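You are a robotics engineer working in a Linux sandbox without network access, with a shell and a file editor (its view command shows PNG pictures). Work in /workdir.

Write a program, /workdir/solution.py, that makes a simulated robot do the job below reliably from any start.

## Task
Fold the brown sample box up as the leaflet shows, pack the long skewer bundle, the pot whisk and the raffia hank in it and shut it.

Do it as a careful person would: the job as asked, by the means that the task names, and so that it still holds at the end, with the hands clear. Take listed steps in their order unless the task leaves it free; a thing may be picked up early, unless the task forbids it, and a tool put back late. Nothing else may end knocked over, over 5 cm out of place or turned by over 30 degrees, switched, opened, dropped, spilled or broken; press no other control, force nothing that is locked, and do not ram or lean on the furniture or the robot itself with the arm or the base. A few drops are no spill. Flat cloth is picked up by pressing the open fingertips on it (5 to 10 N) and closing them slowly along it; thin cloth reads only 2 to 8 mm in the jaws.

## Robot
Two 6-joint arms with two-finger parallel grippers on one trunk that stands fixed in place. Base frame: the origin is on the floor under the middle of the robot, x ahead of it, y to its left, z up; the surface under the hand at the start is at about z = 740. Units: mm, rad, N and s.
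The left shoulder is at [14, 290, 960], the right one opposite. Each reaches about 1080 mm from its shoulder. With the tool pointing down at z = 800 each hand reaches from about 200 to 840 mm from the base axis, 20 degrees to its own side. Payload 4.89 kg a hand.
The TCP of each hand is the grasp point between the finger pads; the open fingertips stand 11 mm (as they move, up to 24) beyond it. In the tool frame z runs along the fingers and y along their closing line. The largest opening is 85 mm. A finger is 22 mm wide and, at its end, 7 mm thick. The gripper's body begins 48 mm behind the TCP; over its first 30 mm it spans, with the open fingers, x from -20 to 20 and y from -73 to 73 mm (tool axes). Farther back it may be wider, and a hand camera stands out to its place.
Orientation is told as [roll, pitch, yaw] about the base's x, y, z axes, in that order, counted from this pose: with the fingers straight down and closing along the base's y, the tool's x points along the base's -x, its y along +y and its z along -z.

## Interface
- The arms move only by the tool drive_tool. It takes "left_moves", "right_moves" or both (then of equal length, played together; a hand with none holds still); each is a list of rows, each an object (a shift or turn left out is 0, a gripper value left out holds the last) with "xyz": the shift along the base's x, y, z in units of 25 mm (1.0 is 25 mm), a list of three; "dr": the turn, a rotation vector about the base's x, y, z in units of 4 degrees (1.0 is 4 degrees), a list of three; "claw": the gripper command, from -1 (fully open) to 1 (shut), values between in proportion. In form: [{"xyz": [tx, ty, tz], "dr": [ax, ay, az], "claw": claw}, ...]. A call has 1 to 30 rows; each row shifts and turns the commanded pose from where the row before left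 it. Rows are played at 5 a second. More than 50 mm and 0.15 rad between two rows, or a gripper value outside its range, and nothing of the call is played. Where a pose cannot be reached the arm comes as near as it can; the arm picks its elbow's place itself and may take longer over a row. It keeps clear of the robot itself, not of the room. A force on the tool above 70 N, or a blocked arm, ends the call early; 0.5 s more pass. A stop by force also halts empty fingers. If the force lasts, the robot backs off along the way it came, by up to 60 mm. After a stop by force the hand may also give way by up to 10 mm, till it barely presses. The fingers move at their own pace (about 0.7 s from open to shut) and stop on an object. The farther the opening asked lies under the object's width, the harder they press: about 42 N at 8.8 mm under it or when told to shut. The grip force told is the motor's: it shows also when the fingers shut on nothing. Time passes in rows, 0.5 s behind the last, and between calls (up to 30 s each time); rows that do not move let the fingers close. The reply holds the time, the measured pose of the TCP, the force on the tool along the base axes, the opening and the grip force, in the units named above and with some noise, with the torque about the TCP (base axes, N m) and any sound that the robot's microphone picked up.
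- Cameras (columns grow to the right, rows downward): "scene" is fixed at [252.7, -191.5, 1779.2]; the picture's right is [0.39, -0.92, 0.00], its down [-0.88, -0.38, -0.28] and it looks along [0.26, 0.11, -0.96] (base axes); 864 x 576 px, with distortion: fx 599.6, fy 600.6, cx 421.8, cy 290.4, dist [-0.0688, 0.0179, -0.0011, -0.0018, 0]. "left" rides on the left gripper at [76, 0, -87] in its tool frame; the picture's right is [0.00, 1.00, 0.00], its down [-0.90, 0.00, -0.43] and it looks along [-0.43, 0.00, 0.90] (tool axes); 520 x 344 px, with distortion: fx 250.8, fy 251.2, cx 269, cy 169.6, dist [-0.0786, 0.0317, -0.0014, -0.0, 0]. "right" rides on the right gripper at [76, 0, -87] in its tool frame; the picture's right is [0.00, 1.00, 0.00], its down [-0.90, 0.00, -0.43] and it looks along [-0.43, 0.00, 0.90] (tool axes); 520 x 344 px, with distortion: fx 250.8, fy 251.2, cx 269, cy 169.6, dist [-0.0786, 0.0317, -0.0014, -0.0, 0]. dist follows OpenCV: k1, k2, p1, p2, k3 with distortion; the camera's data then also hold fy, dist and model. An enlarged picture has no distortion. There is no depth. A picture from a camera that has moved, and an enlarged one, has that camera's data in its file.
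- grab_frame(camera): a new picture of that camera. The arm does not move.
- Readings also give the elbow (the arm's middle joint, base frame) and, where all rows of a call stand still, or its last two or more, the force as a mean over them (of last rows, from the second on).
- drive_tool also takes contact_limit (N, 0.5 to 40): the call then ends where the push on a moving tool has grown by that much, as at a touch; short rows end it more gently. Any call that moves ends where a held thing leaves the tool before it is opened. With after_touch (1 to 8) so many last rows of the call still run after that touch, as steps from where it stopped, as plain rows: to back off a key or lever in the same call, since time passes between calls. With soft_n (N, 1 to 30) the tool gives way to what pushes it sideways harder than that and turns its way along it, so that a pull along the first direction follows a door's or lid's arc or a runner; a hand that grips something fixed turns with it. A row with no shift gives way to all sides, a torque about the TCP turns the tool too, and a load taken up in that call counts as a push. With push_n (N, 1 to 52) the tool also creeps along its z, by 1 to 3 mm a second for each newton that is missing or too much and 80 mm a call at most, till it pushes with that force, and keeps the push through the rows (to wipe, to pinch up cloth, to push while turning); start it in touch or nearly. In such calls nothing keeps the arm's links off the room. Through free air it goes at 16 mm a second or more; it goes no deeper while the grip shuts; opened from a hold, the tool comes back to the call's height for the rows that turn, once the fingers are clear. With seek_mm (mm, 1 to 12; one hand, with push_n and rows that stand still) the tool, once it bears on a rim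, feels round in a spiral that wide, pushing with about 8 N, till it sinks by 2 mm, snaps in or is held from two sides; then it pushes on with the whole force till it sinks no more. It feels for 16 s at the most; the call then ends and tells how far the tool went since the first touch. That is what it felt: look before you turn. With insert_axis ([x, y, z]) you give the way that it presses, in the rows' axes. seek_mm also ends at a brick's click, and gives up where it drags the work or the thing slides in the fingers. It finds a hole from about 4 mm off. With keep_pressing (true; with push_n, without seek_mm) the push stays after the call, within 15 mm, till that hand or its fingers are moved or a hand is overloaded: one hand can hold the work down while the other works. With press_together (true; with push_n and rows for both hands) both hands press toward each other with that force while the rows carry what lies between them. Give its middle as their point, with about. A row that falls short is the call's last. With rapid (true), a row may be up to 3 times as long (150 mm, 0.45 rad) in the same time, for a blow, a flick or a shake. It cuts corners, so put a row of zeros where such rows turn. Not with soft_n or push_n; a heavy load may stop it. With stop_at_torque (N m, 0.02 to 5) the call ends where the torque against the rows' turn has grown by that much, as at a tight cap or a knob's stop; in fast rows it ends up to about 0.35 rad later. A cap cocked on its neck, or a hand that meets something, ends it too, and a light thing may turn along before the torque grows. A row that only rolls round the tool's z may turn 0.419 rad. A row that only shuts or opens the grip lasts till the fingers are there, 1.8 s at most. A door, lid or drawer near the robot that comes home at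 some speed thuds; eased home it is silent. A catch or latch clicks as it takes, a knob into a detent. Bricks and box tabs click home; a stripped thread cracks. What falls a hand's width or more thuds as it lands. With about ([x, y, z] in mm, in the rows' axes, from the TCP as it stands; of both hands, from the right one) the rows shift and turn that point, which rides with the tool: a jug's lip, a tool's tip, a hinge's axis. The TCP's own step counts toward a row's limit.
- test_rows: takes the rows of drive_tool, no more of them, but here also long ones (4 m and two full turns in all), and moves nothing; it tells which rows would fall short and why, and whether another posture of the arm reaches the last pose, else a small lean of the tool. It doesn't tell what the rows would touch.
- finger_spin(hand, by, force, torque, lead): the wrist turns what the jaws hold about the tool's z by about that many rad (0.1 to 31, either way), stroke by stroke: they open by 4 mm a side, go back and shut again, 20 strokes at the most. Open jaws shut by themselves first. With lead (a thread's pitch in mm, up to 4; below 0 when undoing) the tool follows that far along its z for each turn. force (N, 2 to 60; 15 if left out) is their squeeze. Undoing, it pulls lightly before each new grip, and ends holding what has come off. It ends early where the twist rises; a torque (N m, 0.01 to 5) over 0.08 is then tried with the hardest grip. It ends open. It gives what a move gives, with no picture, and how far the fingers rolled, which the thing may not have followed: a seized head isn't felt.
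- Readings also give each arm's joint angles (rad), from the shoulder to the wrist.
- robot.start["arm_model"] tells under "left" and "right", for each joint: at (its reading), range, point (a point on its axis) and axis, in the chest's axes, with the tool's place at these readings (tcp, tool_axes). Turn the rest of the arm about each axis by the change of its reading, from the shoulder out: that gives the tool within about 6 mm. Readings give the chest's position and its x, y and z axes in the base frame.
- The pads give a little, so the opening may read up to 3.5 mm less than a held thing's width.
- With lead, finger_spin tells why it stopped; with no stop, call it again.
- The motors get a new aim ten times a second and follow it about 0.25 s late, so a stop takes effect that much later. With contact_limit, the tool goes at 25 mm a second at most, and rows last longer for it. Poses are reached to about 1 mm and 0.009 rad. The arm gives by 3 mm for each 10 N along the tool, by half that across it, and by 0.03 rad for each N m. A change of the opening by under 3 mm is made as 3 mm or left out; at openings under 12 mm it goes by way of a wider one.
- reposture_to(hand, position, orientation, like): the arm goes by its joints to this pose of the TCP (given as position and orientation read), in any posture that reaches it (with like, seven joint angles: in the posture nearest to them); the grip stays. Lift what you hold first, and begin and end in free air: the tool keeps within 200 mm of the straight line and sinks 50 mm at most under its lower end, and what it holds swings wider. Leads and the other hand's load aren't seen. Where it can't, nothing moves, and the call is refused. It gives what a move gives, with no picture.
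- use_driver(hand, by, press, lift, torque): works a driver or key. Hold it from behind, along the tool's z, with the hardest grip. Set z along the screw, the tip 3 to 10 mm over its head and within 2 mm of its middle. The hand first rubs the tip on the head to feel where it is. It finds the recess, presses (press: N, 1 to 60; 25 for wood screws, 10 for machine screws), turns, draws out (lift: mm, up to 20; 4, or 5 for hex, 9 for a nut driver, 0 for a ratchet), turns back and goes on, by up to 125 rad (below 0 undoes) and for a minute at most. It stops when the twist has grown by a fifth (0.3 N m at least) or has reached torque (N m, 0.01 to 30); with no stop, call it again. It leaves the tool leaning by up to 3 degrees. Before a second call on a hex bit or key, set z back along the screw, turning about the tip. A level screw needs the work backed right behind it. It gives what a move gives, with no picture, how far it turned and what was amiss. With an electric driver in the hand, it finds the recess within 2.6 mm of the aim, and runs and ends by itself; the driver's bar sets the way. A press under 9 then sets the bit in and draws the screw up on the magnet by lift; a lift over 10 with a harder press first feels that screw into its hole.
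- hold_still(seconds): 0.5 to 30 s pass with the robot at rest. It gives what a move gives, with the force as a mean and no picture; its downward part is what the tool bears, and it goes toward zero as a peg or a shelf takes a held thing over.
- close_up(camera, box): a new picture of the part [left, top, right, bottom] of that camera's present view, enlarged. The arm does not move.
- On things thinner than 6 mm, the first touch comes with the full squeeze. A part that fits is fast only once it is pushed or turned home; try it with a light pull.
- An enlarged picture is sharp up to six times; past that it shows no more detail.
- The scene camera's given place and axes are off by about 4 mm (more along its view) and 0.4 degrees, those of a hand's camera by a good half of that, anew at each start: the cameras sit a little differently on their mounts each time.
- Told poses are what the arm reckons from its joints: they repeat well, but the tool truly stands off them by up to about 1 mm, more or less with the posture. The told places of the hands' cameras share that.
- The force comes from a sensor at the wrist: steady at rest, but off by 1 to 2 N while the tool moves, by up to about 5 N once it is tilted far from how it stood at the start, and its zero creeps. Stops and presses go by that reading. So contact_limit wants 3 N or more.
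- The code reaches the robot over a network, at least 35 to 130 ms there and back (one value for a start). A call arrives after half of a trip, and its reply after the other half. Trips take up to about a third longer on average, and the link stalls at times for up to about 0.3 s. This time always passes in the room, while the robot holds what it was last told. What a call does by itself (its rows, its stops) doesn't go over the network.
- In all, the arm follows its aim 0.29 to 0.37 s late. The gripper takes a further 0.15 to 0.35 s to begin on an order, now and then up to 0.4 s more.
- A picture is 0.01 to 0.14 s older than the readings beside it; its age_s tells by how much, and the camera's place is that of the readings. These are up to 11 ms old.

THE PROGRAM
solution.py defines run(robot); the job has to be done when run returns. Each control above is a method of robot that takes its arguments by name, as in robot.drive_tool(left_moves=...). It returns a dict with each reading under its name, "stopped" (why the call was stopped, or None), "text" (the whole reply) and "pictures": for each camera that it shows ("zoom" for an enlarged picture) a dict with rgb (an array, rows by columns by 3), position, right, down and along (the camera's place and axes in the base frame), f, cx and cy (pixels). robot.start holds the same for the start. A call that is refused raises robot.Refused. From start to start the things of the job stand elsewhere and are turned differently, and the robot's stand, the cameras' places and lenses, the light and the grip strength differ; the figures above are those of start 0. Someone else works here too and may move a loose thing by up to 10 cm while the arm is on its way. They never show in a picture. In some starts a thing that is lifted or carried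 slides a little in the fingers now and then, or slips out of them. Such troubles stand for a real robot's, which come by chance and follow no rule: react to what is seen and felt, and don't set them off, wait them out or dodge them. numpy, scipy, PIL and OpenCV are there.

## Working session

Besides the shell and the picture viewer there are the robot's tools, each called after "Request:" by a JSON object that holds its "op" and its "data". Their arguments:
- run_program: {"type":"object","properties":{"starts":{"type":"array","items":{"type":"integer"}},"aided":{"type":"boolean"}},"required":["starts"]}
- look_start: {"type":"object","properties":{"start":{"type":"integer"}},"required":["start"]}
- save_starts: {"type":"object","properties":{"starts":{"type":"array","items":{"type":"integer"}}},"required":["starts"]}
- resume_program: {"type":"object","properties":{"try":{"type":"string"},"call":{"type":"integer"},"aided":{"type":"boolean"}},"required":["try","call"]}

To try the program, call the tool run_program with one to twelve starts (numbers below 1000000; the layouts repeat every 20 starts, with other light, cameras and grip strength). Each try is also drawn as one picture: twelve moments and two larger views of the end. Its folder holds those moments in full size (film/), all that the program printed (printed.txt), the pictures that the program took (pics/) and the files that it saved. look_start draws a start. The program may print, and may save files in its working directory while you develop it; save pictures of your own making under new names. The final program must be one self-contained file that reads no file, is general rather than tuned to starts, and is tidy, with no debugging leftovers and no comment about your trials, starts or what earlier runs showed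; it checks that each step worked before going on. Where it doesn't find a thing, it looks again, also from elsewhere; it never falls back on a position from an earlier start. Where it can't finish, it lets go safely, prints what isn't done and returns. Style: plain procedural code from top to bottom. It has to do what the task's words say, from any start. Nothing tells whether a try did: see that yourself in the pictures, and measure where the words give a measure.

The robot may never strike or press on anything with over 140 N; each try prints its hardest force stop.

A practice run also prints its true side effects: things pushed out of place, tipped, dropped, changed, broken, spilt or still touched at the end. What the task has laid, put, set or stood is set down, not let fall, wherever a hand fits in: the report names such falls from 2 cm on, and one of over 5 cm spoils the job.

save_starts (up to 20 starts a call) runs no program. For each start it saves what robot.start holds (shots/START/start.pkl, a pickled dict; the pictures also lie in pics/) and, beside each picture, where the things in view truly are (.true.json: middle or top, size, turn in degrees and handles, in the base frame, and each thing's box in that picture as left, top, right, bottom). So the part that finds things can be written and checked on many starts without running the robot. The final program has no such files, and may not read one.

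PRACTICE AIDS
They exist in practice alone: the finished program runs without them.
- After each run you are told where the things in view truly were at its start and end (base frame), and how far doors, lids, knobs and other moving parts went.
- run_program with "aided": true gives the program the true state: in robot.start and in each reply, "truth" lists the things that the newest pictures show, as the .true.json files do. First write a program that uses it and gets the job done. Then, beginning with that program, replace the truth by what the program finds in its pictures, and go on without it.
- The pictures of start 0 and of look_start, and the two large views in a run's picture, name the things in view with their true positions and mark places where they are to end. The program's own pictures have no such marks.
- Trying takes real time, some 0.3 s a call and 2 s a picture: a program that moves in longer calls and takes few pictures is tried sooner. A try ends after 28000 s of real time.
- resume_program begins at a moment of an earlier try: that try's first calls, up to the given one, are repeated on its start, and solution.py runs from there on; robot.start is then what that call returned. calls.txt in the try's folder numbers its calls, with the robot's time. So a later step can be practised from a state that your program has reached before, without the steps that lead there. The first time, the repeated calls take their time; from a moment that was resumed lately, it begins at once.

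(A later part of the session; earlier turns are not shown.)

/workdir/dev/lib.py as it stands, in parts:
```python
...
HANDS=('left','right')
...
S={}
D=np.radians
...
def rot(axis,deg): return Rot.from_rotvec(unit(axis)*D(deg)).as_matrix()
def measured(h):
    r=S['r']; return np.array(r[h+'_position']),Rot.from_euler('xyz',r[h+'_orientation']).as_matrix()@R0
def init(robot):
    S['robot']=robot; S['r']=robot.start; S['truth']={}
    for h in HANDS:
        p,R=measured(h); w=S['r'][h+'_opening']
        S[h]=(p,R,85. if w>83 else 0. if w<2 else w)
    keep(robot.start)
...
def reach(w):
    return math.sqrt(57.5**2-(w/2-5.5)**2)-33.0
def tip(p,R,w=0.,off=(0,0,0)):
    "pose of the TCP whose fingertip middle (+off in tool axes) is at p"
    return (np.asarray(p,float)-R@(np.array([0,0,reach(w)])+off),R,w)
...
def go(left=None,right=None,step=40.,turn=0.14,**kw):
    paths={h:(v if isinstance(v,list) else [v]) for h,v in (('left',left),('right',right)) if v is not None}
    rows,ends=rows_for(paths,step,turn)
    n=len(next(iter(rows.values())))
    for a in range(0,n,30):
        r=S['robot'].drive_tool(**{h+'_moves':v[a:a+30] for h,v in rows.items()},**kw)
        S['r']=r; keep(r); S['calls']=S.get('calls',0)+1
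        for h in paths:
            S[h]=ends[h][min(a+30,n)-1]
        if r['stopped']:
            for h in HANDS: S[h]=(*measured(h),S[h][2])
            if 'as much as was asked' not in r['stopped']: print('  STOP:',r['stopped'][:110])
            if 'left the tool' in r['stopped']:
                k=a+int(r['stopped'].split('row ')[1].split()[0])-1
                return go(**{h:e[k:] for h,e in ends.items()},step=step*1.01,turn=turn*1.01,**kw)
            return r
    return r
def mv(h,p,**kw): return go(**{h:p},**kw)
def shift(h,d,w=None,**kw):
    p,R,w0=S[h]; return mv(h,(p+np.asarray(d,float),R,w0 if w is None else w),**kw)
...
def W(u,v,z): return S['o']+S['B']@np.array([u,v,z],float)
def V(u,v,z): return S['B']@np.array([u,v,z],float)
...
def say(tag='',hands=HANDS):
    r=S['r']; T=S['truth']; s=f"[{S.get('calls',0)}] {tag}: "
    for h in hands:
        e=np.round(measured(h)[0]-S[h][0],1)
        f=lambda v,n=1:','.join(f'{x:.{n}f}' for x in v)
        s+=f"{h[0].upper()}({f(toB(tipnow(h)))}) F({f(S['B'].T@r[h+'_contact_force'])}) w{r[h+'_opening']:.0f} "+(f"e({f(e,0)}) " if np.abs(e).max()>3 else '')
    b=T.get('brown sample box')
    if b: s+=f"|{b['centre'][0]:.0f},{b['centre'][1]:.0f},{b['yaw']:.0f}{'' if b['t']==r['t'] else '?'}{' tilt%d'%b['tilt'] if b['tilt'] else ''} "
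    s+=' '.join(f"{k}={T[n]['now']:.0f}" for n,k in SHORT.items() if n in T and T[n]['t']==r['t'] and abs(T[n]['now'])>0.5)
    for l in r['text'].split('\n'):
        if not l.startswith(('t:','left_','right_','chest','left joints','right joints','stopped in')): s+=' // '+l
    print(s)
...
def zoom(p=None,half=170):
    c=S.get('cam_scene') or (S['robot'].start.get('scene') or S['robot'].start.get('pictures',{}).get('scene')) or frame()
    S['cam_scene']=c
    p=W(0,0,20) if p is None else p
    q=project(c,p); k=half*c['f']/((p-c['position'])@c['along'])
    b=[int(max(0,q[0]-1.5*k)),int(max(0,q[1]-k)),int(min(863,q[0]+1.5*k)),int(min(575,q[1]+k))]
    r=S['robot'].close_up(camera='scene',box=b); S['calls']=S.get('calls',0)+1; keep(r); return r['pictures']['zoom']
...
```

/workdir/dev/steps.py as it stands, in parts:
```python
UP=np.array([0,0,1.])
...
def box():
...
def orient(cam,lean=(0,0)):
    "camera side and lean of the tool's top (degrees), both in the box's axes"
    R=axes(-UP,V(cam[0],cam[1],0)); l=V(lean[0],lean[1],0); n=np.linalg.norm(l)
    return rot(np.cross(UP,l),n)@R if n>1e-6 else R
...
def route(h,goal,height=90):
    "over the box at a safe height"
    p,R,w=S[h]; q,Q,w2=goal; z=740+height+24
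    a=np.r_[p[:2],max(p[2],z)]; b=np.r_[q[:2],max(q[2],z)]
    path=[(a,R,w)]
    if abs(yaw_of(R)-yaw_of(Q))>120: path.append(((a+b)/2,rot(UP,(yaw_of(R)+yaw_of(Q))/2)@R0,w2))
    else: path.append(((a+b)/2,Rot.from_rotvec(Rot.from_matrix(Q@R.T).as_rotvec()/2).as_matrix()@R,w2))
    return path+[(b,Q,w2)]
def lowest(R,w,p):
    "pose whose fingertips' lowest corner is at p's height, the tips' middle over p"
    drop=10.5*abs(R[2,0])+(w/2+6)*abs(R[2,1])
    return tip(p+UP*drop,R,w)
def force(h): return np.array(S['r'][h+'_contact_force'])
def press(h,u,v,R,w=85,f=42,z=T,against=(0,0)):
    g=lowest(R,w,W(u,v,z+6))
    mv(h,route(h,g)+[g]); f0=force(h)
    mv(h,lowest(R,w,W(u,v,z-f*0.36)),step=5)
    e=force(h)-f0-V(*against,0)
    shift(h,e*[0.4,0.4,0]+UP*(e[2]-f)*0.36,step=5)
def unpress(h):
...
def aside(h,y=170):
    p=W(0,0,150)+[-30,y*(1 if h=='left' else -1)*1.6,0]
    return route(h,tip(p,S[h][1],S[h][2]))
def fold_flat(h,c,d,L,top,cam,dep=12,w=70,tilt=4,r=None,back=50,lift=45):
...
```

View /workdir/v/m.png

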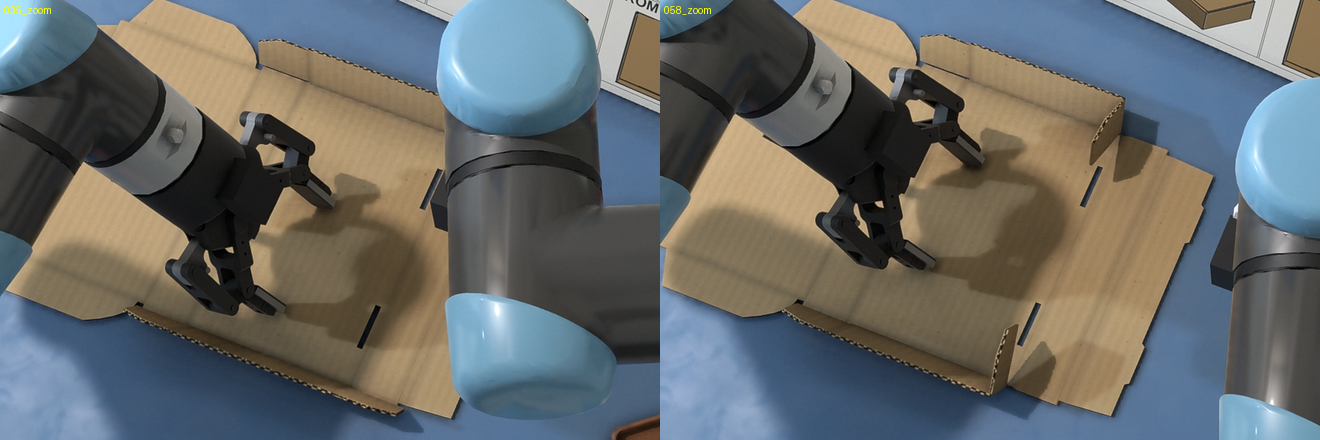

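```bash
cd /workdir; tail -4 runs/011_start0/calls.txt; cat > solution.py <<'EOF'
exec(open('/workdir/dev/lib.py').read()); exec(open('/workdir/dev/steps.py').read())
def run(robot):
    init(robot); box(); S['left']=(*S['left'][:2],85.); shift('left',UP*20)
    box(); press('left',0,-80,orient((0,1),(0,40)),against=(0,4)); say('held',['left'])
    fold_flat('right',(0,-107.2),(0,1),43.3,125,(-1,0),w=46,tilt=5,r=36)
    mv('right',aside('right',120)); say('aside'); zoom(W(0,-60,20),130)
EOF
```

```text
40 91.4 s drive_tool
41 93.3 s drive_tool
42 95.7 s drive_tool
43 95.8 s close_up
```

Request:
{"op": "resume_program", "data": {"try": "011_start0", "call": 42, "aided": true}}

```text
start 0: the program ran to its end; ended at 125 s after 13 calls; force stops 1, the hardest at 80 N; side effects: sample box front is still touched; picture: runs/012_start0/film.png
truly, at the start (base frame, mm): brown sample box middle [534.0, 143.0, 741.0], turned 2.0 degrees; long skewer bundle middle [497.0, -311.0, 755.0], turned 41.0 degrees; brown sample box inside top [534.0, 145.0, 743.0], turned 2.0 degrees; pot whisk middle [459.0, -265.0, 753.0], turned 41.0 degrees; raffia hank middle [419.0, -220.0, 753.0], turned 41.0 degrees; napkin middle [795.0, -300.0, 767.0], its own corners [[794.0, -337.0, 740.0], [844.0, -298.0, 741.0], [762.0, -174.0, 749.0], [694.0, -282.0, 740.0]], 22% lying open; brown sample box front wall middle [537.0, 55.0, 741.0], turned to -0.0 degrees (shut 90.0, open 0.0); brown sample box wall top middle [538.0, 33.0, 741.0], turned to -0.0 degrees (shut 90.0, open 0.0); brown sample box inner wall middle [538.0, 11.0, 741.0], turned to 0.0 degrees (shut 90.0, open 0.0); brown sample box right side middle [664.0, 148.0, 741.0], turned to 0.0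 degrees (shut 90.0, open 0.0); brown sample box right front ear middle [667.0, 59.0, 741.0], turned to 0.0 degrees (shut 90.0, open 0.0); brown sample box back wall middle [531.0, 232.0, 741.0], turned to -0.0 degrees (shut 90.0, open 0.0); brown sample box left side middle [403.0, 139.0, 741.0], turned to 0.0 degrees (shut 90.0, open 0.0); brown sample box left front ear middle [407.0, 50.0, 741.0], turned to 0.0 degrees (shut 90.0, open 0.0); goods tray middle [458.0, -266.0, 746.0], turned 41.0 degrees; brown sample box right back ear middle [661.0, 235.0, 741.0], turned to 0.0 degrees (shut 90.0, open 0.0)
truly, at the end (base frame, mm): brown sample box middle [536.0, 153.0, 742.0], turned 2.0 degrees; long skewer bundle middle [497.0, -311.0, 755.0], turned 41.0 degrees; brown sample box inside top [536.0, 155.0, 744.0], turned 2.0 degrees; pot whisk middle [459.0, -265.0, 753.0], turned 41.0 degrees; raffia hank middle [419.0, -220.0, 753.0], turned 41.0 degrees; brown sample box front wall middle [540.0, 65.0, 741.0], turned to 0.7 degrees (shut 90.0, open 0.0); brown sample box wall top middle [541.0, 42.0, 741.0], turned to 0.0 degrees (shut 90.0, open 0.0); brown sample box inner wall middle [542.0, 21.0, 742.0], turned to -0.0 degrees (shut 90.0, open 0.0); brown sample box left front ear middle [439.0, 85.0, 769.0], turned to 96.0 degrees (shut 90.0, open 0.0); brown sample box right front ear middle [638.0, 93.0, 769.0], turned to 95.7 degrees (shut 90.0, open 0.0); brown sample box left side middle [416.0, 148.0, 759.0], turned to 61.4 degrees (shut 90.0, open 0.0); brown sample box right side middle [657.0, 158.0, 759.0], turned to 62.8 degrees (shut 90.0, open 0.0); brown sample box back wall middle [533.0, 241.0, 743.0], turned to -0.4 degrees (shut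 90.0, open 0.0); brown sample box left back ear middle [412.0, 235.0, 760.0], turned to 0.1 degrees (shut 90.0, open 0.0); brown sample box right back ear middle [653.0, 245.0, 760.0], turned to -0.6 degrees (shut 90.0, open 0.0); brown sample box lid middle [529.0, 324.0, 743.0], turned to 0.0 degrees (shut 90.0, open 0.0)
truly, parts that move: brown sample box front wall turns from 90 (shut) to 0 (open) degrees: -0 at the start, -0 to 0.7 on the way, 0.7 at the end; brown sample box wall top turns from 90 (shut) to 0 (open) degrees: -0 at the start, -0 to -0 on the way, 0 at the end; brown sample box inner wall turns from 90 (shut) to 0 (open) degrees: 0 at the start, 0 to 0 on the way, -0 at the end; brown sample box right side turns from 90 (shut) to 0 (open) degrees: 0 at the start, 0 to 134.4 on the way, 62.8 at the end; brown sample box right front ear turns from 90 (shut) to 0 (open) degrees: 0 at the start, -0.6 to 172 on the way, 95.7 at the end; brown sample box back wall turns from 90 (shut) to 0 (open) degrees: -0 at the start, -0.4 to -0 on the way, -0.4 at the end; brown sample box left side turns from 90 (shut) to 0 (open) degrees: 0 at the start, 0 to 132.7 on the way, 61.4 at the end; brown sample box left front ear turns from 90 (shut) to 0 (open) degrees: 0 at the start, 0 to 172 on the way, 96 at the end
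  STOP: stopped in row 5 (left hand): the force on the tool passed its limit at 80 N (the readings are from after the 
[4] held: L(0.2,-80.5,8.7) F(-7.7,-1.8,62.0) w86 e(0,-1,20) |533,144,2 LS=61 RS=63 LFE=96 RFE=96 RBE=-1 // stops so far: 1, the hardest at 80 N
[6] push: R(0.5,-115.9,4.7) F(-0.2,-3.4,4.3) w47 |533,144,2 LS=61 RS=63 LFE=96 RFE=96 RBE=-1 // stops so far: 1, the hardest at 80 N
[7] lifted: R(0.1,-106.2,29.4) F(0.0,-12.3,-4.9) w46 e(0,-3,-1) |533,144,2 LS=61 RS=63 LFE=96 RFE=96 RBE=-1 // stops so far: 1, the hardest at 80 N
[8] 75: R(0.1,-97.3,29.5) F(-0.1,-28.3,-11.2) w44 e(0,-8,-5) |534,145,2 LS=61 RS=63 LFE=96 RFE=96 RBE=-1 // stops so far: 1, the hardest at 80 N
[9] folded: R(2.1,-76.1,29.6) F(2.4,-54.0,-6.8) w43 e(3,-15,-3) |536,154,3 LS=61 RS=63 LFE=96 RFE=96 RBE=-1 // stops so far: 1, the hardest at 80 N
[10] free: R(-0.5,-117.4,61.5) F(0.2,-0.2,-0.4) w47 |536,153,2 tilt1 LS=61 RS=63 LFE=96 RFE=96 RBE=-1 FW=1 // stops so far: 1, the hardest at 80 N
[11] aside: L(2.9,-72.1,8.3) F(-1.5,23.7,59.7) w86 e(2,8,20) R(-36.6,-190.7,150.3) F(0.3,0.1,-0.7) w47 |536,153,2 tilt1 LS=61 RS=63 LFE=96 RFE=96 RBE=-1 FW=1 // stops so far: 1, the hardest at 80 N
```

```bash
cd /workdir; cat > dev/clear.py <<'EOF'
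def _boxes(w):
    t=reach(w); B=[]
    def add(n,c,h,a=0.):
        B.append((n,np.array(c,float),np.array(h,float),rot((1,0,0),a) if a else np.eye(3)))
    def link(n,a,b,hx,th):
        d=np.subtract(b,a); add(n,(0,(a[0]+b[0])/2,(a[1]+b[1])/2),(hx,np.linalg.norm(d)/2+th,th),math.degrees(math.atan2(d[1],d[0])))
    for s in (-1,1):
        add('pad',(0,s*(w/2+3),t-18.75),(11,3,18.75))
        add('back',(0,s*(w/2+9),t-25),(9,3,18.5))
        link('foll',(s*(w/2+7),t-45),(s*(w/2+23),t-50),13.5,6)
        link('coup',(s*(w/2+23),t-50),(s*(56+6*min(w,60)/60),-63-22*w/85),16,6)
        link('inner',(s*(w/2+7),t-45),(s*13,-78),19,5)
    add('palm',(0,0,-60),(14,26,12)); add('palm',(0,0,-85),(19,62 if w>30 else 45,12))
    add('cam',(78,0,-96),(18,13,19)); add('cam',(50,0,-112),(14,6,9)); add('box',(-41,0,-98),(12,18,22))
    return B
_CY=[('body',-142,-92,37.5),('wrist',-190,-142,40),('wrist',-300,-190,46)]
def _points(w):
    P=[];N=[]
    for n,c,h,R in _boxes(w):
        g=np.stack(np.meshgrid(*[np.linspace(-x,x,max(2,int(2*x/9)+2)) for x in h]),-1).reshape(-1,3)
        g=g[(np.abs(np.abs(g)-h)<1e-6).sum(1)>=1]; P.append(g@R.T+c); N+=[n]*len(g)
    for n,a,b,r in _CY:
        z,t=np.meshgrid(np.linspace(a,b,int((b-a)/15)+2),np.arange(16)*np.pi/8); P.append(np.c_[r*np.cos(t).ravel(),r*np.sin(t).ravel(),z.ravel()]); N+=[n]*z.size
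    return np.vstack(P),np.array(N)
_C={}
def _model(w):
    k=int(round(w/3))
    if k not in _C: _C[k]=(_boxes(min(85,k*3.)),*_points(min(85,k*3.)))
    return _C[k]
def _sdf(Q,boxes):
    best=(1e9,'',0)
    for n,c,h,R in boxes:
        q=np.abs((Q-c)@R)-h; d=np.linalg.norm(np.maximum(q,0),axis=1)+np.minimum(q.max(1),0); i=d.argmin()
        if d[i]<best[0]: best=(d[i],n,i)
    return best
def gap(a,b):
    if np.linalg.norm(a[0]-b[0])>450: return (200,'')
    out=[]
    for x,y in ((a,b),(b,a)):
        _,P,N=_model(x[2]); Q=(P@x[1].T+x[0]-y[0])@y[1]
        d,n,i=_sdf(Q,_model(y[2])[0]); out.append((d,(N[i]+'/'+n) if x is a else n+'/'+N[i]))
        for n,z0,z1,r in _CY:
            q=np.c_[np.hypot(Q[:,0],Q[:,1])-r,np.abs(Q[:,2]-(z0+z1)/2)-(z1-z0)/2]; d=np.linalg.norm(np.maximum(q,0),axis=1)+np.minimum(q.max(1),0); i=d.argmin()
            out.append((d[i],(N[i]+'/'+n) if x is a else n+'/'+N[i]))
    return min(out)
def floor_gap(a):
    _,P,N=_model(a[2]); z=(P@a[1].T+a[0])[:,2]-740; z[(N=='pad')|(N=='back')]=99; i=z.argmin(); return z[i],N[i]
def check(ends):
    n=len(next(iter(ends.values()))); g=(1e9,''); f=(1e9,'')
    for i in list(range(0,n,2))+[n-1]:
        st={h:(ends[h][i] if h in ends else ((measured(h)[0],)+tuple(S[h][1:]))) for h in HANDS}
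        g=min(g,gap(st['left'],st['right']))
        for h in ends: f=min(f,floor_gap(st[h]))
    if g[0]<12: print(f'  hands gap {g[0]:.0f} {g[1]}')
    if f[0]<0: print(f'  floor gap {f[0]:.0f} {f[1]}')
    if g[0]<0: raise SystemExit('hands would collide')
EOF
python3 - <<'EOF'
s=open('/workdir/dev/lib.py').read()
s=s.replace("    n=len(next(iter(rows.values())))\n    for a","    n=len(next(iter(rows.values()))); check(ends)\n    for a")
s=s.replace("'stopped in'","'stopped in','stops so far'")
s+="exec(open('/workdir/dev/clear.py').read())\n"
open('/workdir/dev/lib.py','w').write(s)
EOF
cat > solution.py <<'EOF'
exec(open('/workdir/dev/lib.py').read()); exec(open('/workdir/dev/steps.py').read())
def run(robot):
    init(robot); box(); S['left']=(*S['left'][:2],85.); shift('left',UP*20)
    mv('left',route('left',tip(W(0,0,90),orient((-1,0)),60)))
    box(); press('left',0,-82,orient((0,-1),(0,45)),w=60,against=(0,4)); say('held',['left'])
    h='right'; c=(0,-107.2); L=43.3; w=60; dep=14
    d=np.array([0,1.]); R=orient((-1,0),-d*4); dw=V(*d,0); side=-np.sign(R[:,1]@dw)
    def P(s,z): return tip(W(*c,0)+dw*s+UP*z,R,w,(0,side*w/2,0))
    def edge(a,push,low=0): return P(-L*math.cos(D(a))+push,max(-0.5,-0.5+L*math.sin(D(a))-a/30-low))
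    for ww in (60,50,40,30):
        w=ww; print(w,gap(S['left'],edge(45,dep)),gap(S['left'],edge(0,dep)))
    w=44; R=orient((-1,0),-d*5)
    g=P(-L-6,8); mv(h,route(h,g)+[g])
    mv(h,[P(-L-5,-0.5)],step=3); say('down',[h]); mv(h,edge(0,dep),step=3); say('push',[h])
    for a in (10,20,30,45): mv(h,edge(a,dep),step=3); say('a%d'%a,[h])
    mv(h,[edge(40,4),edge(30,-6)],step=5); say('free',[h])
    R=orient((-1,0),(0,-30))
    def Q(a,r=36,push=0): return tip(W(0,-107.2-r*math.cos(D(a))-(6-push)*math.sin(D(a)),1.5+r*math.sin(D(a))-(6-push)*math.cos(D(a))),R,0)
    g=tip(W(0,-165,6),R,0); mv(h,route(h,g)+[g])
    for a in (30,50,70,90,110,125): mv(h,Q(a,push=2),step=5); say('a%d'%a,[h])
    mv(h,[Q(100),Q(70),tip(W(0,-160,50),R,0)],step=10); say('free',[h])
    zoom(W(0,-60,20),130)
EOF
```

```text
(no output)
```

Request:
{"op": "resume_program", "data": {"try": "011_start0", "call": 42, "aided": true}}

```text
start 0: the program crashed; ended at 108 s after 5 calls; force stops 1, the hardest at 77 N; side effects: sample box front is still touched; picture: runs/013_start0/film.png
truly, at the start (base frame, mm): brown sample box middle [534.0, 143.0, 741.0], turned 2.0 degrees; long skewer bundle middle [497.0, -311.0, 755.0], turned 41.0 degrees; brown sample box inside top [534.0, 145.0, 743.0], turned 2.0 degrees; pot whisk middle [459.0, -265.0, 753.0], turned 41.0 degrees; raffia hank middle [419.0, -220.0, 753.0], turned 41.0 degrees; napkin middle [795.0, -300.0, 767.0], its own corners [[794.0, -337.0, 740.0], [844.0, -298.0, 741.0], [762.0, -174.0, 749.0], [694.0, -282.0, 740.0]], 22% lying open; brown sample box front wall middle [537.0, 55.0, 741.0], turned to -0.0 degrees (shut 90.0, open 0.0); brown sample box wall top middle [538.0, 33.0, 741.0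], turned to -0.0 degrees (shut 90.0, open 0.0); brown sample box inner wall middle [538.0, 11.0, 741.0], turned to 0.0 degrees (shut 90.0, open 0.0); brown sample box right side middle [664.0, 148.0, 741.0], turned to 0.0 degrees (shut 90.0, open 0.0); brown sample box right front ear middle [667.0, 59.0, 741.0], turned to 0.0 degrees (shut 90.0, open 0.0); brown sample box back wall middle [531.0, 232.0, 741.0], turned to -0.0 degrees (shut 90.0, open 0.0); brown sample box left side middle [403.0, 139.0, 741.0], turned to 0.0 degrees (shut 90.0, open 0.0); brown sample box left front ear middle [407.0, 50.0, 741.0], turned to 0.0 degrees (shut 90.0, open 0.0); goods tray middle [458.0, -266.0, 746.0], turned 41.0 degrees; brown sample box right back ear middle [661.0, 235.0, 741.0], turned to 0.0 degrees (shut 90.0, open 0.0)
truly, at the end (base frame, mm): brown sample box middle [532.0, 142.0, 742.0], turned 2.0 degrees; long skewer bundle middle [497.0, -311.0, 755.0], turned 41.0 degrees; brown sample box inside top [532.0, 144.0, 743.0], turned 2.0 degrees; pot whisk middle [459.0, -265.0, 753.0], turned 41.0 degrees; raffia hank middle [419.0, -220.0, 753.0], turned 41.0 degrees; brown sample box front wall middle [535.0, 54.0, 741.0], turned to 0.1 degrees (shut 90.0, open 0.0); brown sample box wall top middle [536.0, 32.0, 741.0], turned to 0.1 degrees (shut 90.0, open 0.0); brown sample box inner wall middle [536.0, 10.0, 742.0], turned to -0.0 degrees (shut 90.0, open 0.0); brown sample box right front ear middle [634.0, 82.0, 769.0], turned to 95.7 degrees (shut 90.0, open 0.0); brown sample box left front ear middle [434.0, 76.0, 769.0], turned to 96.0 degrees (shut 90.0, open 0.0); brown sample box right side middle [653.0, 146.0, 759.0], turned to 62.8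 degrees (shut 90.0, open 0.0); brown sample box left side middle [412.0, 138.0, 758.0], turned to 61.4 degrees (shut 90.0, open 0.0); brown sample box back wall middle [530.0, 230.0, 742.0], turned to -0.1 degrees (shut 90.0, open 0.0); brown sample box right back ear middle [650.0, 233.0, 758.0], turned to -0.6 degrees (shut 90.0, open 0.0); brown sample box left back ear middle [409.0, 226.0, 758.0], turned to 0.1 degrees (shut 90.0, open 0.0); goods tray middle [458.0, -266.0, 746.0], turned 41.0 degrees
truly, parts that move: brown sample box front wall turns from 90 (shut) to 0 (open) degrees: -0 at the start, -0 to 0.1 on the way, 0.1 at the end; brown sample box wall top turns from 90 (shut) to 0 (open) degrees: -0 at the start, -0 to 0.1 on the way, 0.1 at the end; brown sample box inner wall turns from 90 (shut) to 0 (open) degrees: 0 at the start, 0 to 0 on the way, -0 at the end; brown sample box right side turns from 90 (shut) to 0 (open) degrees: 0 at the start, 0 to 62.8 on the way, 62.8 at the end; brown sample box right front ear turns from 90 (shut) to 0 (open) degrees: 0 at the start, 0 to 95.7 on the way, 95.7 at the end; brown sample box back wall turns from 90 (shut) to 0 (open) degrees: -0 at the start, -0.1 to -0 on the way, -0.1 at the end; brown sample box left side turns from 90 (shut) to 0 (open) degrees: 0 at the start, 0 to 61.4 on the way, 61.4 at the end; brown sample box left front ear turns from 90 (shut) to 0 (open) degrees: 0 at the start, 0 to 96 on the way, 96 at the end
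  STOP: stopped in row 5 (left hand): the force on the tool passed its limit at 77 N (the readings are from after the 
[5] held: L(0.3,-84.0,9.0) F(-1.6,-1.1,61.3) w64 e(1,-1,20) |532,142,2 LS=61 RS=63 LFE=96 RFE=96 RBE=-1
60 (np.float64(-12.319780726159346), 'cam/coup') (np.float64(-10.262125167706465), 'cam/palm')
50 (np.float64(-12.35592816161794), 'cam/coup') (np.float64(-9.82731550337356), 'cam/palm')
40 (np.float64(-12.297106968527515), 'cam/coup') (np.float64(-9.302182048487055), 'cam/palm')
30 (np.float64(-12.341988763672283), 'cam/coup') (np.float64(3.7565805401592485), 'cam/coup')
  hands gap -1 cam/coup
hands would collide
```

```bash
cd /workdir; sed -i 's/mv(h,lowest(R,w,W(u,v,z-f\*0.36)),step=5)/mv(h,lowest(R,w,W(u,v,z-f*0.30)),step=2)/; s/UP\*(e\[2\]-f)\*0.36,step=5)/UP*(e[2]-f)*0.33,step=2)/; s/def press(h,u,v,R,w=85,f=42/def press(h,u,v,R,w=0,f=40/' dev/steps.py
cat > dev/t1.py <<'EOF'
exec(open('/workdir/dev/lib.py').read()); exec(open('/workdir/dev/steps.py').read())
S['o']=np.array([500,150,740.]); S['B']=np.eye(3)
L=43.3;dep=14
for w,tilt in ((60,4),(46,5)):
  for uf in (20,30,40):
    d=np.array([0,1.]); R=orient((-1,0),-d*tilt); dw=V(*d,0); side=-np.sign(R[:,1]@dw)
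    def P(s,z): return tip(W(-uf,-107.2,0)+dw*s+UP*z,R,w,(0,side*w/2,0))
    def edge(a,push,low=0): return P(-L*math.cos(D(a))+push,max(-0.5,-0.5+L*math.sin(D(a))-a/30-low))
    res=[]
    for cam in ((0,1),(1,1),(1,0),(-1,1),(-1,0)):
        for lean in ((0,35),(10,33),(20,30),(25,25),(30,15),(0,42),(20,38)):
            H=lowest(orient(cam,lean),0,W(uf,-82,3))
            res.append((round(min(gap(H,edge(a,dep))[0] for a in (0,25,45))),round(floor_gap(H)[0]),cam,lean))
    print(w,uf,sorted(res)[::-1][:5],[r for r in res if r[2:]==((0,1),(0,35))])
EOF
python3 dev/t1.py
```

```text
60 20 [(12, 30, (1, 0), (30, 15)), (11, 21, (-1, 0), (20, 38)), (11, 20, (1, 1), (20, 38)), (10, 21, (1, 0), (20, 38)), (9, 29, (1, 1), (20, 30))] [(-6, 30, (0, 1), (0, 35))]
60 30 [(30, 20, (1, 1), (20, 38)), (27, 21, (1, 0), (20, 38)), (25, 27, (1, 0), (25, 25)), (21, 30, (1, 1), (25, 25)), (21, 29, (1, 1), (20, 30))] [(-6, 30, (0, 1), (0, 35))]
60 40 [(46, 20, (1, 1), (20, 38)), (43, 21, (1, 0), (20, 38)), (39, 26, (1, 0), (20, 30)), (38, 27, (1, 0), (25, 25)), (35, 31, (1, 1), (30, 15))] [(0, 30, (0, 1), (0, 35))]
46 20 [(19, 21, (1, 0), (20, 38)), (19, 21, (-1, 0), (20, 38)), (16, 20, (1, 1), (20, 38)), (15, 30, (1, 1), (25, 25)), (15, 30, (1, 0), (30, 15))] [(-2, 30, (0, 1), (0, 35))]
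46 30 [(33, 20, (1, 1), (20, 38)), (32, 21, (1, 0), (20, 38)), (28, 30, (1, 1), (25, 25)), (28, 29, (1, 1), (20, 30)), (28, 27, (1, 0), (25, 25))] [(1, 30, (0, 1), (0, 35))]
46 40 [(52, 20, (1, 1), (20, 38)), (48, 21, (1, 0), (20, 38)), (46, 27, (1, 0), (25, 25)), (42, 26, (1, 0), (20, 30)), (41, 30, (1, 1), (25, 25))] [(7, 30, (0, 1), (0, 35))]
```

```bash
cd /workdir; cat > solution.py <<'EOF'
exec(open('/workdir/dev/lib.py').read()); exec(open('/workdir/dev/steps.py').read())
def run(robot):
    init(robot); box(); S['left']=(*S['left'][:2],85.); shift('left',UP*20)
    box(); press('left',30,-84,orient((-1,0),(20,36)),against=(0,4)); say('held',['left'])
    h='right'; c=(-30,-107.2); L=43.3; w=60; dep=14
    d=np.array([0,1.]); R=orient((-1,0),-d*4); dw=V(*d,0); side=-np.sign(R[:,1]@dw)
    def P(s,z): return tip(W(*c,0)+dw*s+UP*z,R,w,(0,side*w/2,0))
    def edge(a,push,low=0): return P(-L*math.cos(D(a))+push,max(-0.5,-0.5+L*math.sin(D(a))-a/30-low))
    g=P(-L-6,8); mv(h,route(h,g)+[g])
    mv(h,[P(-L-5,-0.5)],step=3); say('down',[h]); mv(h,edge(0,dep),step=3); say('push',[h])
    for a in (10,20,30,45): mv(h,edge(a,dep),step=3); say('a%d'%a,[h])
    mv(h,[edge(40,4),edge(30,-6)],step=5); say('free',[h])
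    R=orient((-1,0),(0,-30))
    def Q(a,r=36,push=0): return tip(W(-30,-107.2-r*math.cos(D(a))-(6-push)*math.sin(D(a)),1.5+r*math.sin(D(a))-(6-push)*math.cos(D(a))),R,0)
    g=tip(W(-30,-165,6),R,0); mv(h,route(h,g)+[g])
    for a in (30,50,70,90,110,125): mv(h,Q(a,push=2),step=5); say('a%d'%a,[h])
    mv(h,[Q(100),Q(70),tip(W(-30,-160,50),R,0)],step=10); say('free',[h])
    zoom(W(0,-60,20),130)
EOF
```

```text
(no output)
```

Request:
{"op": "resume_program", "data": {"try": "011_start0", "call": 42, "aided": true}}

```text
start 0: the program ran to its end; ended at 134 s after 22 calls; force stops 1, the hardest at 73 N; side effects: sample box front is still touched; picture: runs/014_start0/film.png
truly, at the start (base frame, mm): brown sample box middle [534.0, 143.0, 741.0], turned 2.0 degrees; long skewer bundle middle [497.0, -311.0, 755.0], turned 41.0 degrees; brown sample box inside top [534.0, 145.0, 743.0], turned 2.0 degrees; pot whisk middle [459.0, -265.0, 753.0], turned 41.0 degrees; raffia hank middle [419.0, -220.0, 753.0], turned 41.0 degrees; napkin middle [795.0, -300.0, 767.0], its own corners [[794.0, -337.0, 740.0], [844.0, -298.0, 741.0], [762.0, -174.0, 749.0], [694.0, -282.0, 740.0]], 22% lying open; brown sample box front wall middle [537.0, 55.0, 741.0], turned to -0.0 degrees (shut 90.0, open 0.0); brown sample box wall top middle [538.0, 33.0, 741.0], turned to -0.0 degrees (shut 90.0, open 0.0); brown sample box inner wall middle [538.0, 11.0, 741.0], turned to 0.0 degrees (shut 90.0, open 0.0); brown sample box right side middle [664.0, 148.0, 741.0], turned to 0.0 degrees (shut 90.0, open 0.0); brown sample box right front ear middle [667.0, 59.0, 741.0], turned to 0.0 degrees (shut 90.0, open 0.0); brown sample box back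 wall middle [531.0, 232.0, 741.0], turned to -0.0 degrees (shut 90.0, open 0.0); brown sample box left side middle [403.0, 139.0, 741.0], turned to 0.0 degrees (shut 90.0, open 0.0); brown sample box left front ear middle [407.0, 50.0, 741.0], turned to 0.0 degrees (shut 90.0, open 0.0); goods tray middle [458.0, -266.0, 746.0], turned 41.0 degrees; brown sample box right back ear middle [661.0, 235.0, 741.0], turned to 0.0 degrees (shut 90.0, open 0.0)
truly, at the end (base frame, mm): brown sample box middle [536.0, 142.0, 742.0], turned 2.0 degrees; long skewer bundle middle [497.0, -311.0, 755.0], turned 41.0 degrees; brown sample box inside top [536.0, 143.0, 743.0], turned 2.0 degrees; pot whisk middle [459.0, -265.0, 753.0], turned 41.0 degrees; raffia hank middle [419.0, -220.0, 753.0], turned 41.0 degrees; brown sample box front wall middle [539.0, 54.0, 741.0], turned to 0.1 degrees (shut 90.0, open 0.0); brown sample box wall top middle [540.0, 31.0, 741.0], turned to 0.2 degrees (shut 90.0, open 0.0); brown sample box right front ear middle [638.0, 82.0, 769.0], turned to 95.7 degrees (shut 90.0, open 0.0); brown sample box inner wall middle [541.0, 9.0, 742.0], turned to -0.2 degrees (shut 90.0, open 0.0); brown sample box right side middle [656.0, 146.0, 759.0], turned to 62.8 degrees (shut 90.0, open 0.0); brown sample box left front ear middle [438.0, 75.0, 769.0], turned to 96.0 degrees (shut 90.0, open 0.0); brown sample box back wall middle [533.0, 230.0, 742.0], turned to -0.1 degrees (shut 90.0, open 0.0); brown sample box left side middle [416.0, 138.0, 758.0], turned to 61.4 degrees (shut 90.0, open 0.0); brown sample box left back ear middle [413.0, 225.0, 758.0], turned to 0.1 degrees (shut 90.0, open 0.0); brown sample box lid middle [531.0,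 313.0, 742.0], turned to 0.0 degrees (shut 90.0, open 0.0); goods tray middle [458.0, -266.0, 746.0], turned 41.0 degrees
truly, parts that move: brown sample box front wall turns from 90 (shut) to 0 (open) degrees: -0 at the start, -0 to 0.1 on the way, 0.1 at the end; brown sample box wall top turns from 90 (shut) to 0 (open) degrees: -0 at the start, -0 to 0.2 on the way, 0.2 at the end; brown sample box inner wall turns from 90 (shut) to 0 (open) degrees: 0 at the start, -0.2 to 0 on the way, -0.2 at the end; brown sample box right side turns from 90 (shut) to 0 (open) degrees: 0 at the start, 0 to 62.8 on the way, 62.8 at the end; brown sample box right front ear turns from 90 (shut) to 0 (open) degrees: 0 at the start, 0 to 95.7 on the way, 95.7 at the end; brown sample box back wall turns from 90 (shut) to 0 (open) degrees: -0 at the start, -0.1 to -0 on the way, -0.1 at the end; brown sample box left side turns from 90 (shut) to 0 (open) degrees: 0 at the start, 0 to 61.4 on the way, 61.4 at the end; brown sample box left front ear turns from 90 (shut) to 0 (open) degrees: 0 at the start, 0 to 96 on the way, 96 at the end
  STOP: stopped in row 9 (left hand): the force on the tool passed its limit at 73 N (the readings are from after the 
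[4] held: L(29.7,-84.5,6.1) F(-15.7,3.5,55.6) w1 e(-1,1,16) |534,142,2 LS=61 RS=63 LFE=96 RFE=96 RBE=-1
[6] down: R(-29.7,-125.9,2.9) F(0.0,0.1,-0.2) w60 |534,142,2 LS=61 RS=63 LFE=96 RFE=96 RBE=-1
[7] push: R(-29.4,-108.0,4.4) F(0.5,-3.0,4.4) w61 |535,142,2 LS=61 RS=63 LFE=96 RFE=96 RBE=-1
[8] a10: R(-29.8,-106.5,10.0) F(-0.1,-0.1,-0.7) w60 |535,142,2 LS=61 RS=63 LFE=96 RFE=96 RBE=-1
[9] a20: R(-30.2,-104.2,17.2) F(0.0,0.2,-0.9) w60 |535,142,2 LS=61 RS=63 LFE=96 RFE=96 RBE=-1
[10] a30: R(-29.8,-100.7,23.6) F(-0.2,-0.2,-0.4) w60 |535,142,2 LS=61 RS=63 LFE=96 RFE=96 RBE=-1
  hands gap 11 cam/coup
[11] a45: R(-30.5,-94.5,31.8) F(-0.2,0.0,-0.8) w60 |535,142,2 LS=61 RS=63 LFE=96 RFE=96 RBE=-1
[12] free: R(-30.4,-121.5,23.4) F(0.2,-0.0,-0.1) w60 |535,142,2 LS=61 RS=63 LFE=96 RFE=96 RBE=-1
[14] a30: R(-29.8,-140.8,16.9) F(-1.7,-1.5,-0.3) w0 |536,142,2 LS=61 RS=63 LFE=96 RFE=96 RBE=-1
[15] a50: R(-29.7,-134.0,27.7) F(-1.2,-1.2,0.0) w0 |536,142,2 LS=61 RS=63 LFE=96 RFE=96 RBE=-1
[16] a70: R(-30.0,-124.0,35.3) F(-1.0,-1.4,0.2) w0 |536,142,2 LS=61 RS=63 LFE=96 RFE=96 RBE=-1
[17] a90: R(-29.4,-111.4,39.0) F(-1.2,-1.1,0.5) w0 |536,142,2 LS=61 RS=63 LFE=96 RFE=96 RBE=-1
[18] a110: R(-29.5,-99.0,37.8) F(-1.4,-1.2,0.0) w0 |536,142,2 LS=61 RS=63 LFE=96 RFE=96 RBE=-1
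[19] a125: R(-29.4,-90.2,34.6) F(-1.3,-1.5,0.1) w0 |536,142,2 LS=61 RS=63 LFE=96 RFE=96 RBE=-1
[20] free: R(-29.3,-160.2,51.6) F(-1.0,-0.6,-0.2) w0 |536,142,2 LS=61 RS=63 LFE=96 RFE=96 RBE=-1
```

```bash
cd /workdir; cat > solution.py <<'EOF'
exec(open('/workdir/dev/lib.py').read()); exec(open('/workdir/dev/steps.py').read())
def run(robot):
    init(robot); box(); S['left']=(*S['left'][:2],85.); shift('left',UP*20)
    box(); press('left',32,-84,orient((1,1),(25,25)),f=30,against=(0,4)); say('held',['left'])
    h='right'; c=(-32,-107.2); L=43.3; w=60; dep=14
    d=np.array([0,1.]); R=orient((-1,0),-d*4); dw=V(*d,0); side=-np.sign(R[:,1]@dw)
    def P(s,z): return tip(W(*c,0)+dw*s+UP*z,R,w,(0,side*w/2,0))
    def edge(a,push,low=0): return P(-L*math.cos(D(a))+push,-2+L*math.sin(D(a))-low)
    g=P(-L-6,8); mv(h,route(h,g)+[g])
    mv(h,[P(-L-5,-2)],step=3); say('down',[h])
    for x in (3,7,dep): mv(h,edge(0,x),step=3); say('push',[h])
    for a in (10,20,30,45): mv(h,edge(a,dep),step=3); say('a%d'%a,[h])
    mv(h,[edge(40,4),edge(30,-6)],step=5); say('free',[h])
    if S['truth']['wall top']['now']+S['truth']['inner wall']['now']<5: return
    R=orient((-1,0),(0,-30))
    def Q(a,r=36,push=0): return tip(W(-32,-107.2-r*math.cos(D(a))-(6-push)*math.sin(D(a)),1.5+r*math.sin(D(a))-(6-push)*math.cos(D(a))),R,0)
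    g=tip(W(-32,-165,6),R,0); mv(h,route(h,g)+[g])
    for a in (30,50,70,90,110,125): mv(h,Q(a,push=2),step=5); say('a%d'%a,[h])
    mv(h,[Q(100),Q(70),tip(W(-32,-160,50),R,0)],step=10); say('free',[h])
    zoom(W(0,-60,20),130)
EOF
```

```text
(no output)
```

Request:
{"op": "resume_program", "data": {"try": "011_start0", "call": 42, "aided": true}}

```text
start 0: the program ran to its end; ended at 134 s after 24 calls; force stops 1, the hardest at 72 N; side effects: sample box front is still touched; picture: runs/015_start0/film.png
truly, at the start (base frame, mm): brown sample box middle [534.0, 143.0, 741.0], turned 2.0 degrees; long skewer bundle middle [497.0, -311.0, 755.0], turned 41.0 degrees; brown sample box inside top [534.0, 145.0, 743.0], turned 2.0 degrees; pot whisk middle [459.0, -265.0, 753.0], turned 41.0 degrees; raffia hank middle [419.0, -220.0, 753.0], turned 41.0 degrees; napkin middle [795.0, -300.0, 767.0], its own corners [[794.0, -337.0, 740.0], [844.0, -298.0, 741.0], [762.0, -174.0, 749.0], [694.0, -282.0, 740.0]], 22% lying open; brown sample box front wall middle [537.0, 55.0, 741.0], turned to -0.0 degrees (shut 90.0, open 0.0); brown sample box wall top middle [538.0, 33.0, 741.0], turned to -0.0 degrees (shut 90.0, open 0.0); brown sample box inner wall middle [538.0, 11.0, 741.0], turned to 0.0 degrees (shut 90.0, open 0.0); brown sample box right side middle [664.0, 148.0, 741.0], turned to 0.0 degrees (shut 90.0, open 0.0); brown sample box right front ear middle [667.0, 59.0, 741.0], turned to 0.0 degrees (shut 90.0, open 0.0); brown sample box back wall middle [531.0, 232.0, 741.0], turned to -0.0 degrees (shut 90.0, open 0.0); brown sample box left side middle [403.0, 139.0, 741.0], turned to 0.0 degrees (shut 90.0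, open 0.0); brown sample box left front ear middle [407.0, 50.0, 741.0], turned to 0.0 degrees (shut 90.0, open 0.0); goods tray middle [458.0, -266.0, 746.0], turned 41.0 degrees; brown sample box right back ear middle [661.0, 235.0, 741.0], turned to 0.0 degrees (shut 90.0, open 0.0)
truly, at the end (base frame, mm): brown sample box middle [541.0, 146.0, 742.0], turned 0.0 degrees; long skewer bundle middle [497.0, -311.0, 755.0], turned 41.0 degrees; brown sample box inside top [541.0, 147.0, 743.0], turned 0.0 degrees; pot whisk middle [459.0, -265.0, 753.0], turned 41.0 degrees; raffia hank middle [419.0, -220.0, 753.0], turned 41.0 degrees; brown sample box front wall middle [540.0, 57.0, 741.0], turned to 0.0 degrees (shut 90.0, open 0.0); brown sample box wall top middle [540.0, 35.0, 742.0], turned to 14.2 degrees (shut 90.0, open 0.0); brown sample box right front ear middle [639.0, 81.0, 769.0], turned to 95.7 degrees (shut 90.0, open 0.0); brown sample box inner wall middle [540.0, 14.0, 748.0], turned to 0.2 degrees (shut 90.0, open 0.0); brown sample box right side middle [661.0, 145.0, 759.0], turned to 62.8 degrees (shut 90.0, open 0.0); brown sample box left front ear middle [440.0, 83.0, 769.0], turned to 96.0 degrees (shut 90.0, open 0.0); brown sample box back wall middle [541.0, 234.0, 742.0], turned to -0.2 degrees (shut 90.0, open 0.0); brown sample box left side middle [420.0, 147.0, 758.0], turned to 61.4 degrees (shut 90.0, open 0.0); brown sample box right back ear middle [662.0, 232.0, 758.0], turned to -0.6 degrees (shut 90.0, open 0.0); brown sample box left back ear middle [421.0, 234.0, 758.0], turned to 0.1 degrees (shut 90.0, open 0.0); goods tray middle [458.0, -266.0, 746.0], turned 41.0 degrees
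truly, parts that move: brown sample box front wall turns from 90 (shut) to 0 (open) degrees: -0 at the start, -0 to 0.1 on the way, 0 at the end; brown sample box wall top turns from 90 (shut) to 0 (open) degrees: -0 at the start, -0 to 37 on the way, 14.2 at the end; brown sample box inner wall turns from 90 (shut) to 0 (open) degrees: 0 at the start, -0.2 to 14.3 on the way, 0.2 at the end; brown sample box right side turns from 90 (shut) to 0 (open) degrees: 0 at the start, 0 to 62.8 on the way, 62.8 at the end; brown sample box right front ear turns from 90 (shut) to 0 (open) degrees: 0 at the start, 0 to 95.7 on the way, 95.7 at the end; brown sample box back wall turns from 90 (shut) to 0 (open) degrees: -0 at the start, -0.2 to -0 on the way, -0.2 at the end; brown sample box left side turns from 90 (shut) to 0 (open) degrees: 0 at the start, 0 to 61.4 on the way, 61.4 at the end; brown sample box left front ear turns from 90 (shut) to 0 (open) degrees: 0 at the start, 0 to 96 on the way, 96 at the end
  STOP: stopped in row 8 (left hand): the force on the tool passed its limit at 72 N (the readings are from after the 
[4] held: L(31.2,-84.6,8.2) F(-17.4,6.7,52.3) w0 e(-3,1,16) |534,143,2 LS=61 RS=63 LFE=96 RFE=96 RBE=-1
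[6] down: R(-31.9,-125.8,2.2) F(-0.9,-0.4,4.0) w60 |535,143,2 LS=61 RS=63 LFE=96 RFE=96 RBE=-1
[7] push: R(-30.7,-120.0,1.9) F(3.3,-5.8,0.9) w61 |535,143,2 LS=61 RS=63 LFE=96 RFE=96 RBE=-1
[8] push: R(-30.3,-118.5,1.7) F(5.4,-11.2,0.3) w62 e(2,-5,2) |535,143,2 LS=61 RS=63 LFE=96 RFE=96 RBE=-1
[9] push: R(-31.0,-113.4,1.3) F(0.9,-19.9,2.1) w62 e(1,-6,1) |538,146,0 LS=61 RS=63 LFE=96 RFE=96 RBE=-1
[10] a10: R(-31.0,-112.3,8.5) F(2.2,-16.8,0.1) w62 e(1,-6,1) |539,147,0 LS=61 RS=63 LFE=96 RFE=96 RBE=-1 WT=5 IW=5
[11] a20: R(-31.1,-109.9,15.5) F(3.2,-17.8,1.4) w62 e(1,-6,1) |539,147,0 LS=61 RS=63 LFE=96 RFE=96 RBE=-1 WT=11 IW=10
[12] a30: R(-30.9,-106.2,23.6) F(3.2,-15.5,2.7) w62 e(1,-5,2) |539,147,0 LS=61 RS=63 LFE=96 RFE=96 RBE=-1 WT=20 IW=14
[13] a45: R(-30.7,-97.9,33.5) F(3.8,-11.1,4.5) w62 e(1,-4,3) |539,147,0 LS=61 RS=63 LFE=96 RFE=96 RBE=-1 WT=37 IW=14
[14] free: R(-32.4,-120.9,23.0) F(0.3,0.2,-0.4) w60 |539,147,0 LS=61 RS=63 LFE=96 RFE=96 RBE=-1 WT=14
[16] a30: R(-32.2,-140.7,17.3) F(-1.3,-1.5,0.1) w0 |540,146,0 LS=61 RS=63 LFE=96 RFE=96 RBE=-1 WT=14
[17] a50: R(-31.9,-133.2,28.1) F(-1.3,-1.2,0.0) w0 |540,146,0 LS=61 RS=63 LFE=96 RFE=96 RBE=-1 WT=14
[18] a70: R(-32.4,-123.8,35.3) F(-1.2,-1.3,0.2) w0 |540,146,0 LS=61 RS=63 LFE=96 RFE=96 RBE=-1 WT=14
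[19] a90: R(-31.6,-111.2,38.9) F(-1.1,-1.3,0.4) w0 |540,146,0 LS=61 RS=63 LFE=96 RFE=96 RBE=-1 WT=14
[20] a110: R(-32.0,-98.6,38.2) F(-1.4,-1.2,0.4) w0 |540,146,0 LS=61 RS=63 LFE=96 RFE=96 RBE=-1 WT=14
[21] a125: R(-32.2,-89.8,34.3) F(-1.3,-1.6,-0.1) w0 |540,146,0 LS=61 RS=63 LFE=96 RFE=96 RBE=-1 WT=14
[22] free: R(-32.2,-159.6,51.4) F(-1.2,-0.9,-0.2) w0 |541,146,0 LS=61 RS=63 LFE=96 RFE=96 RBE=-1 WT=14
```

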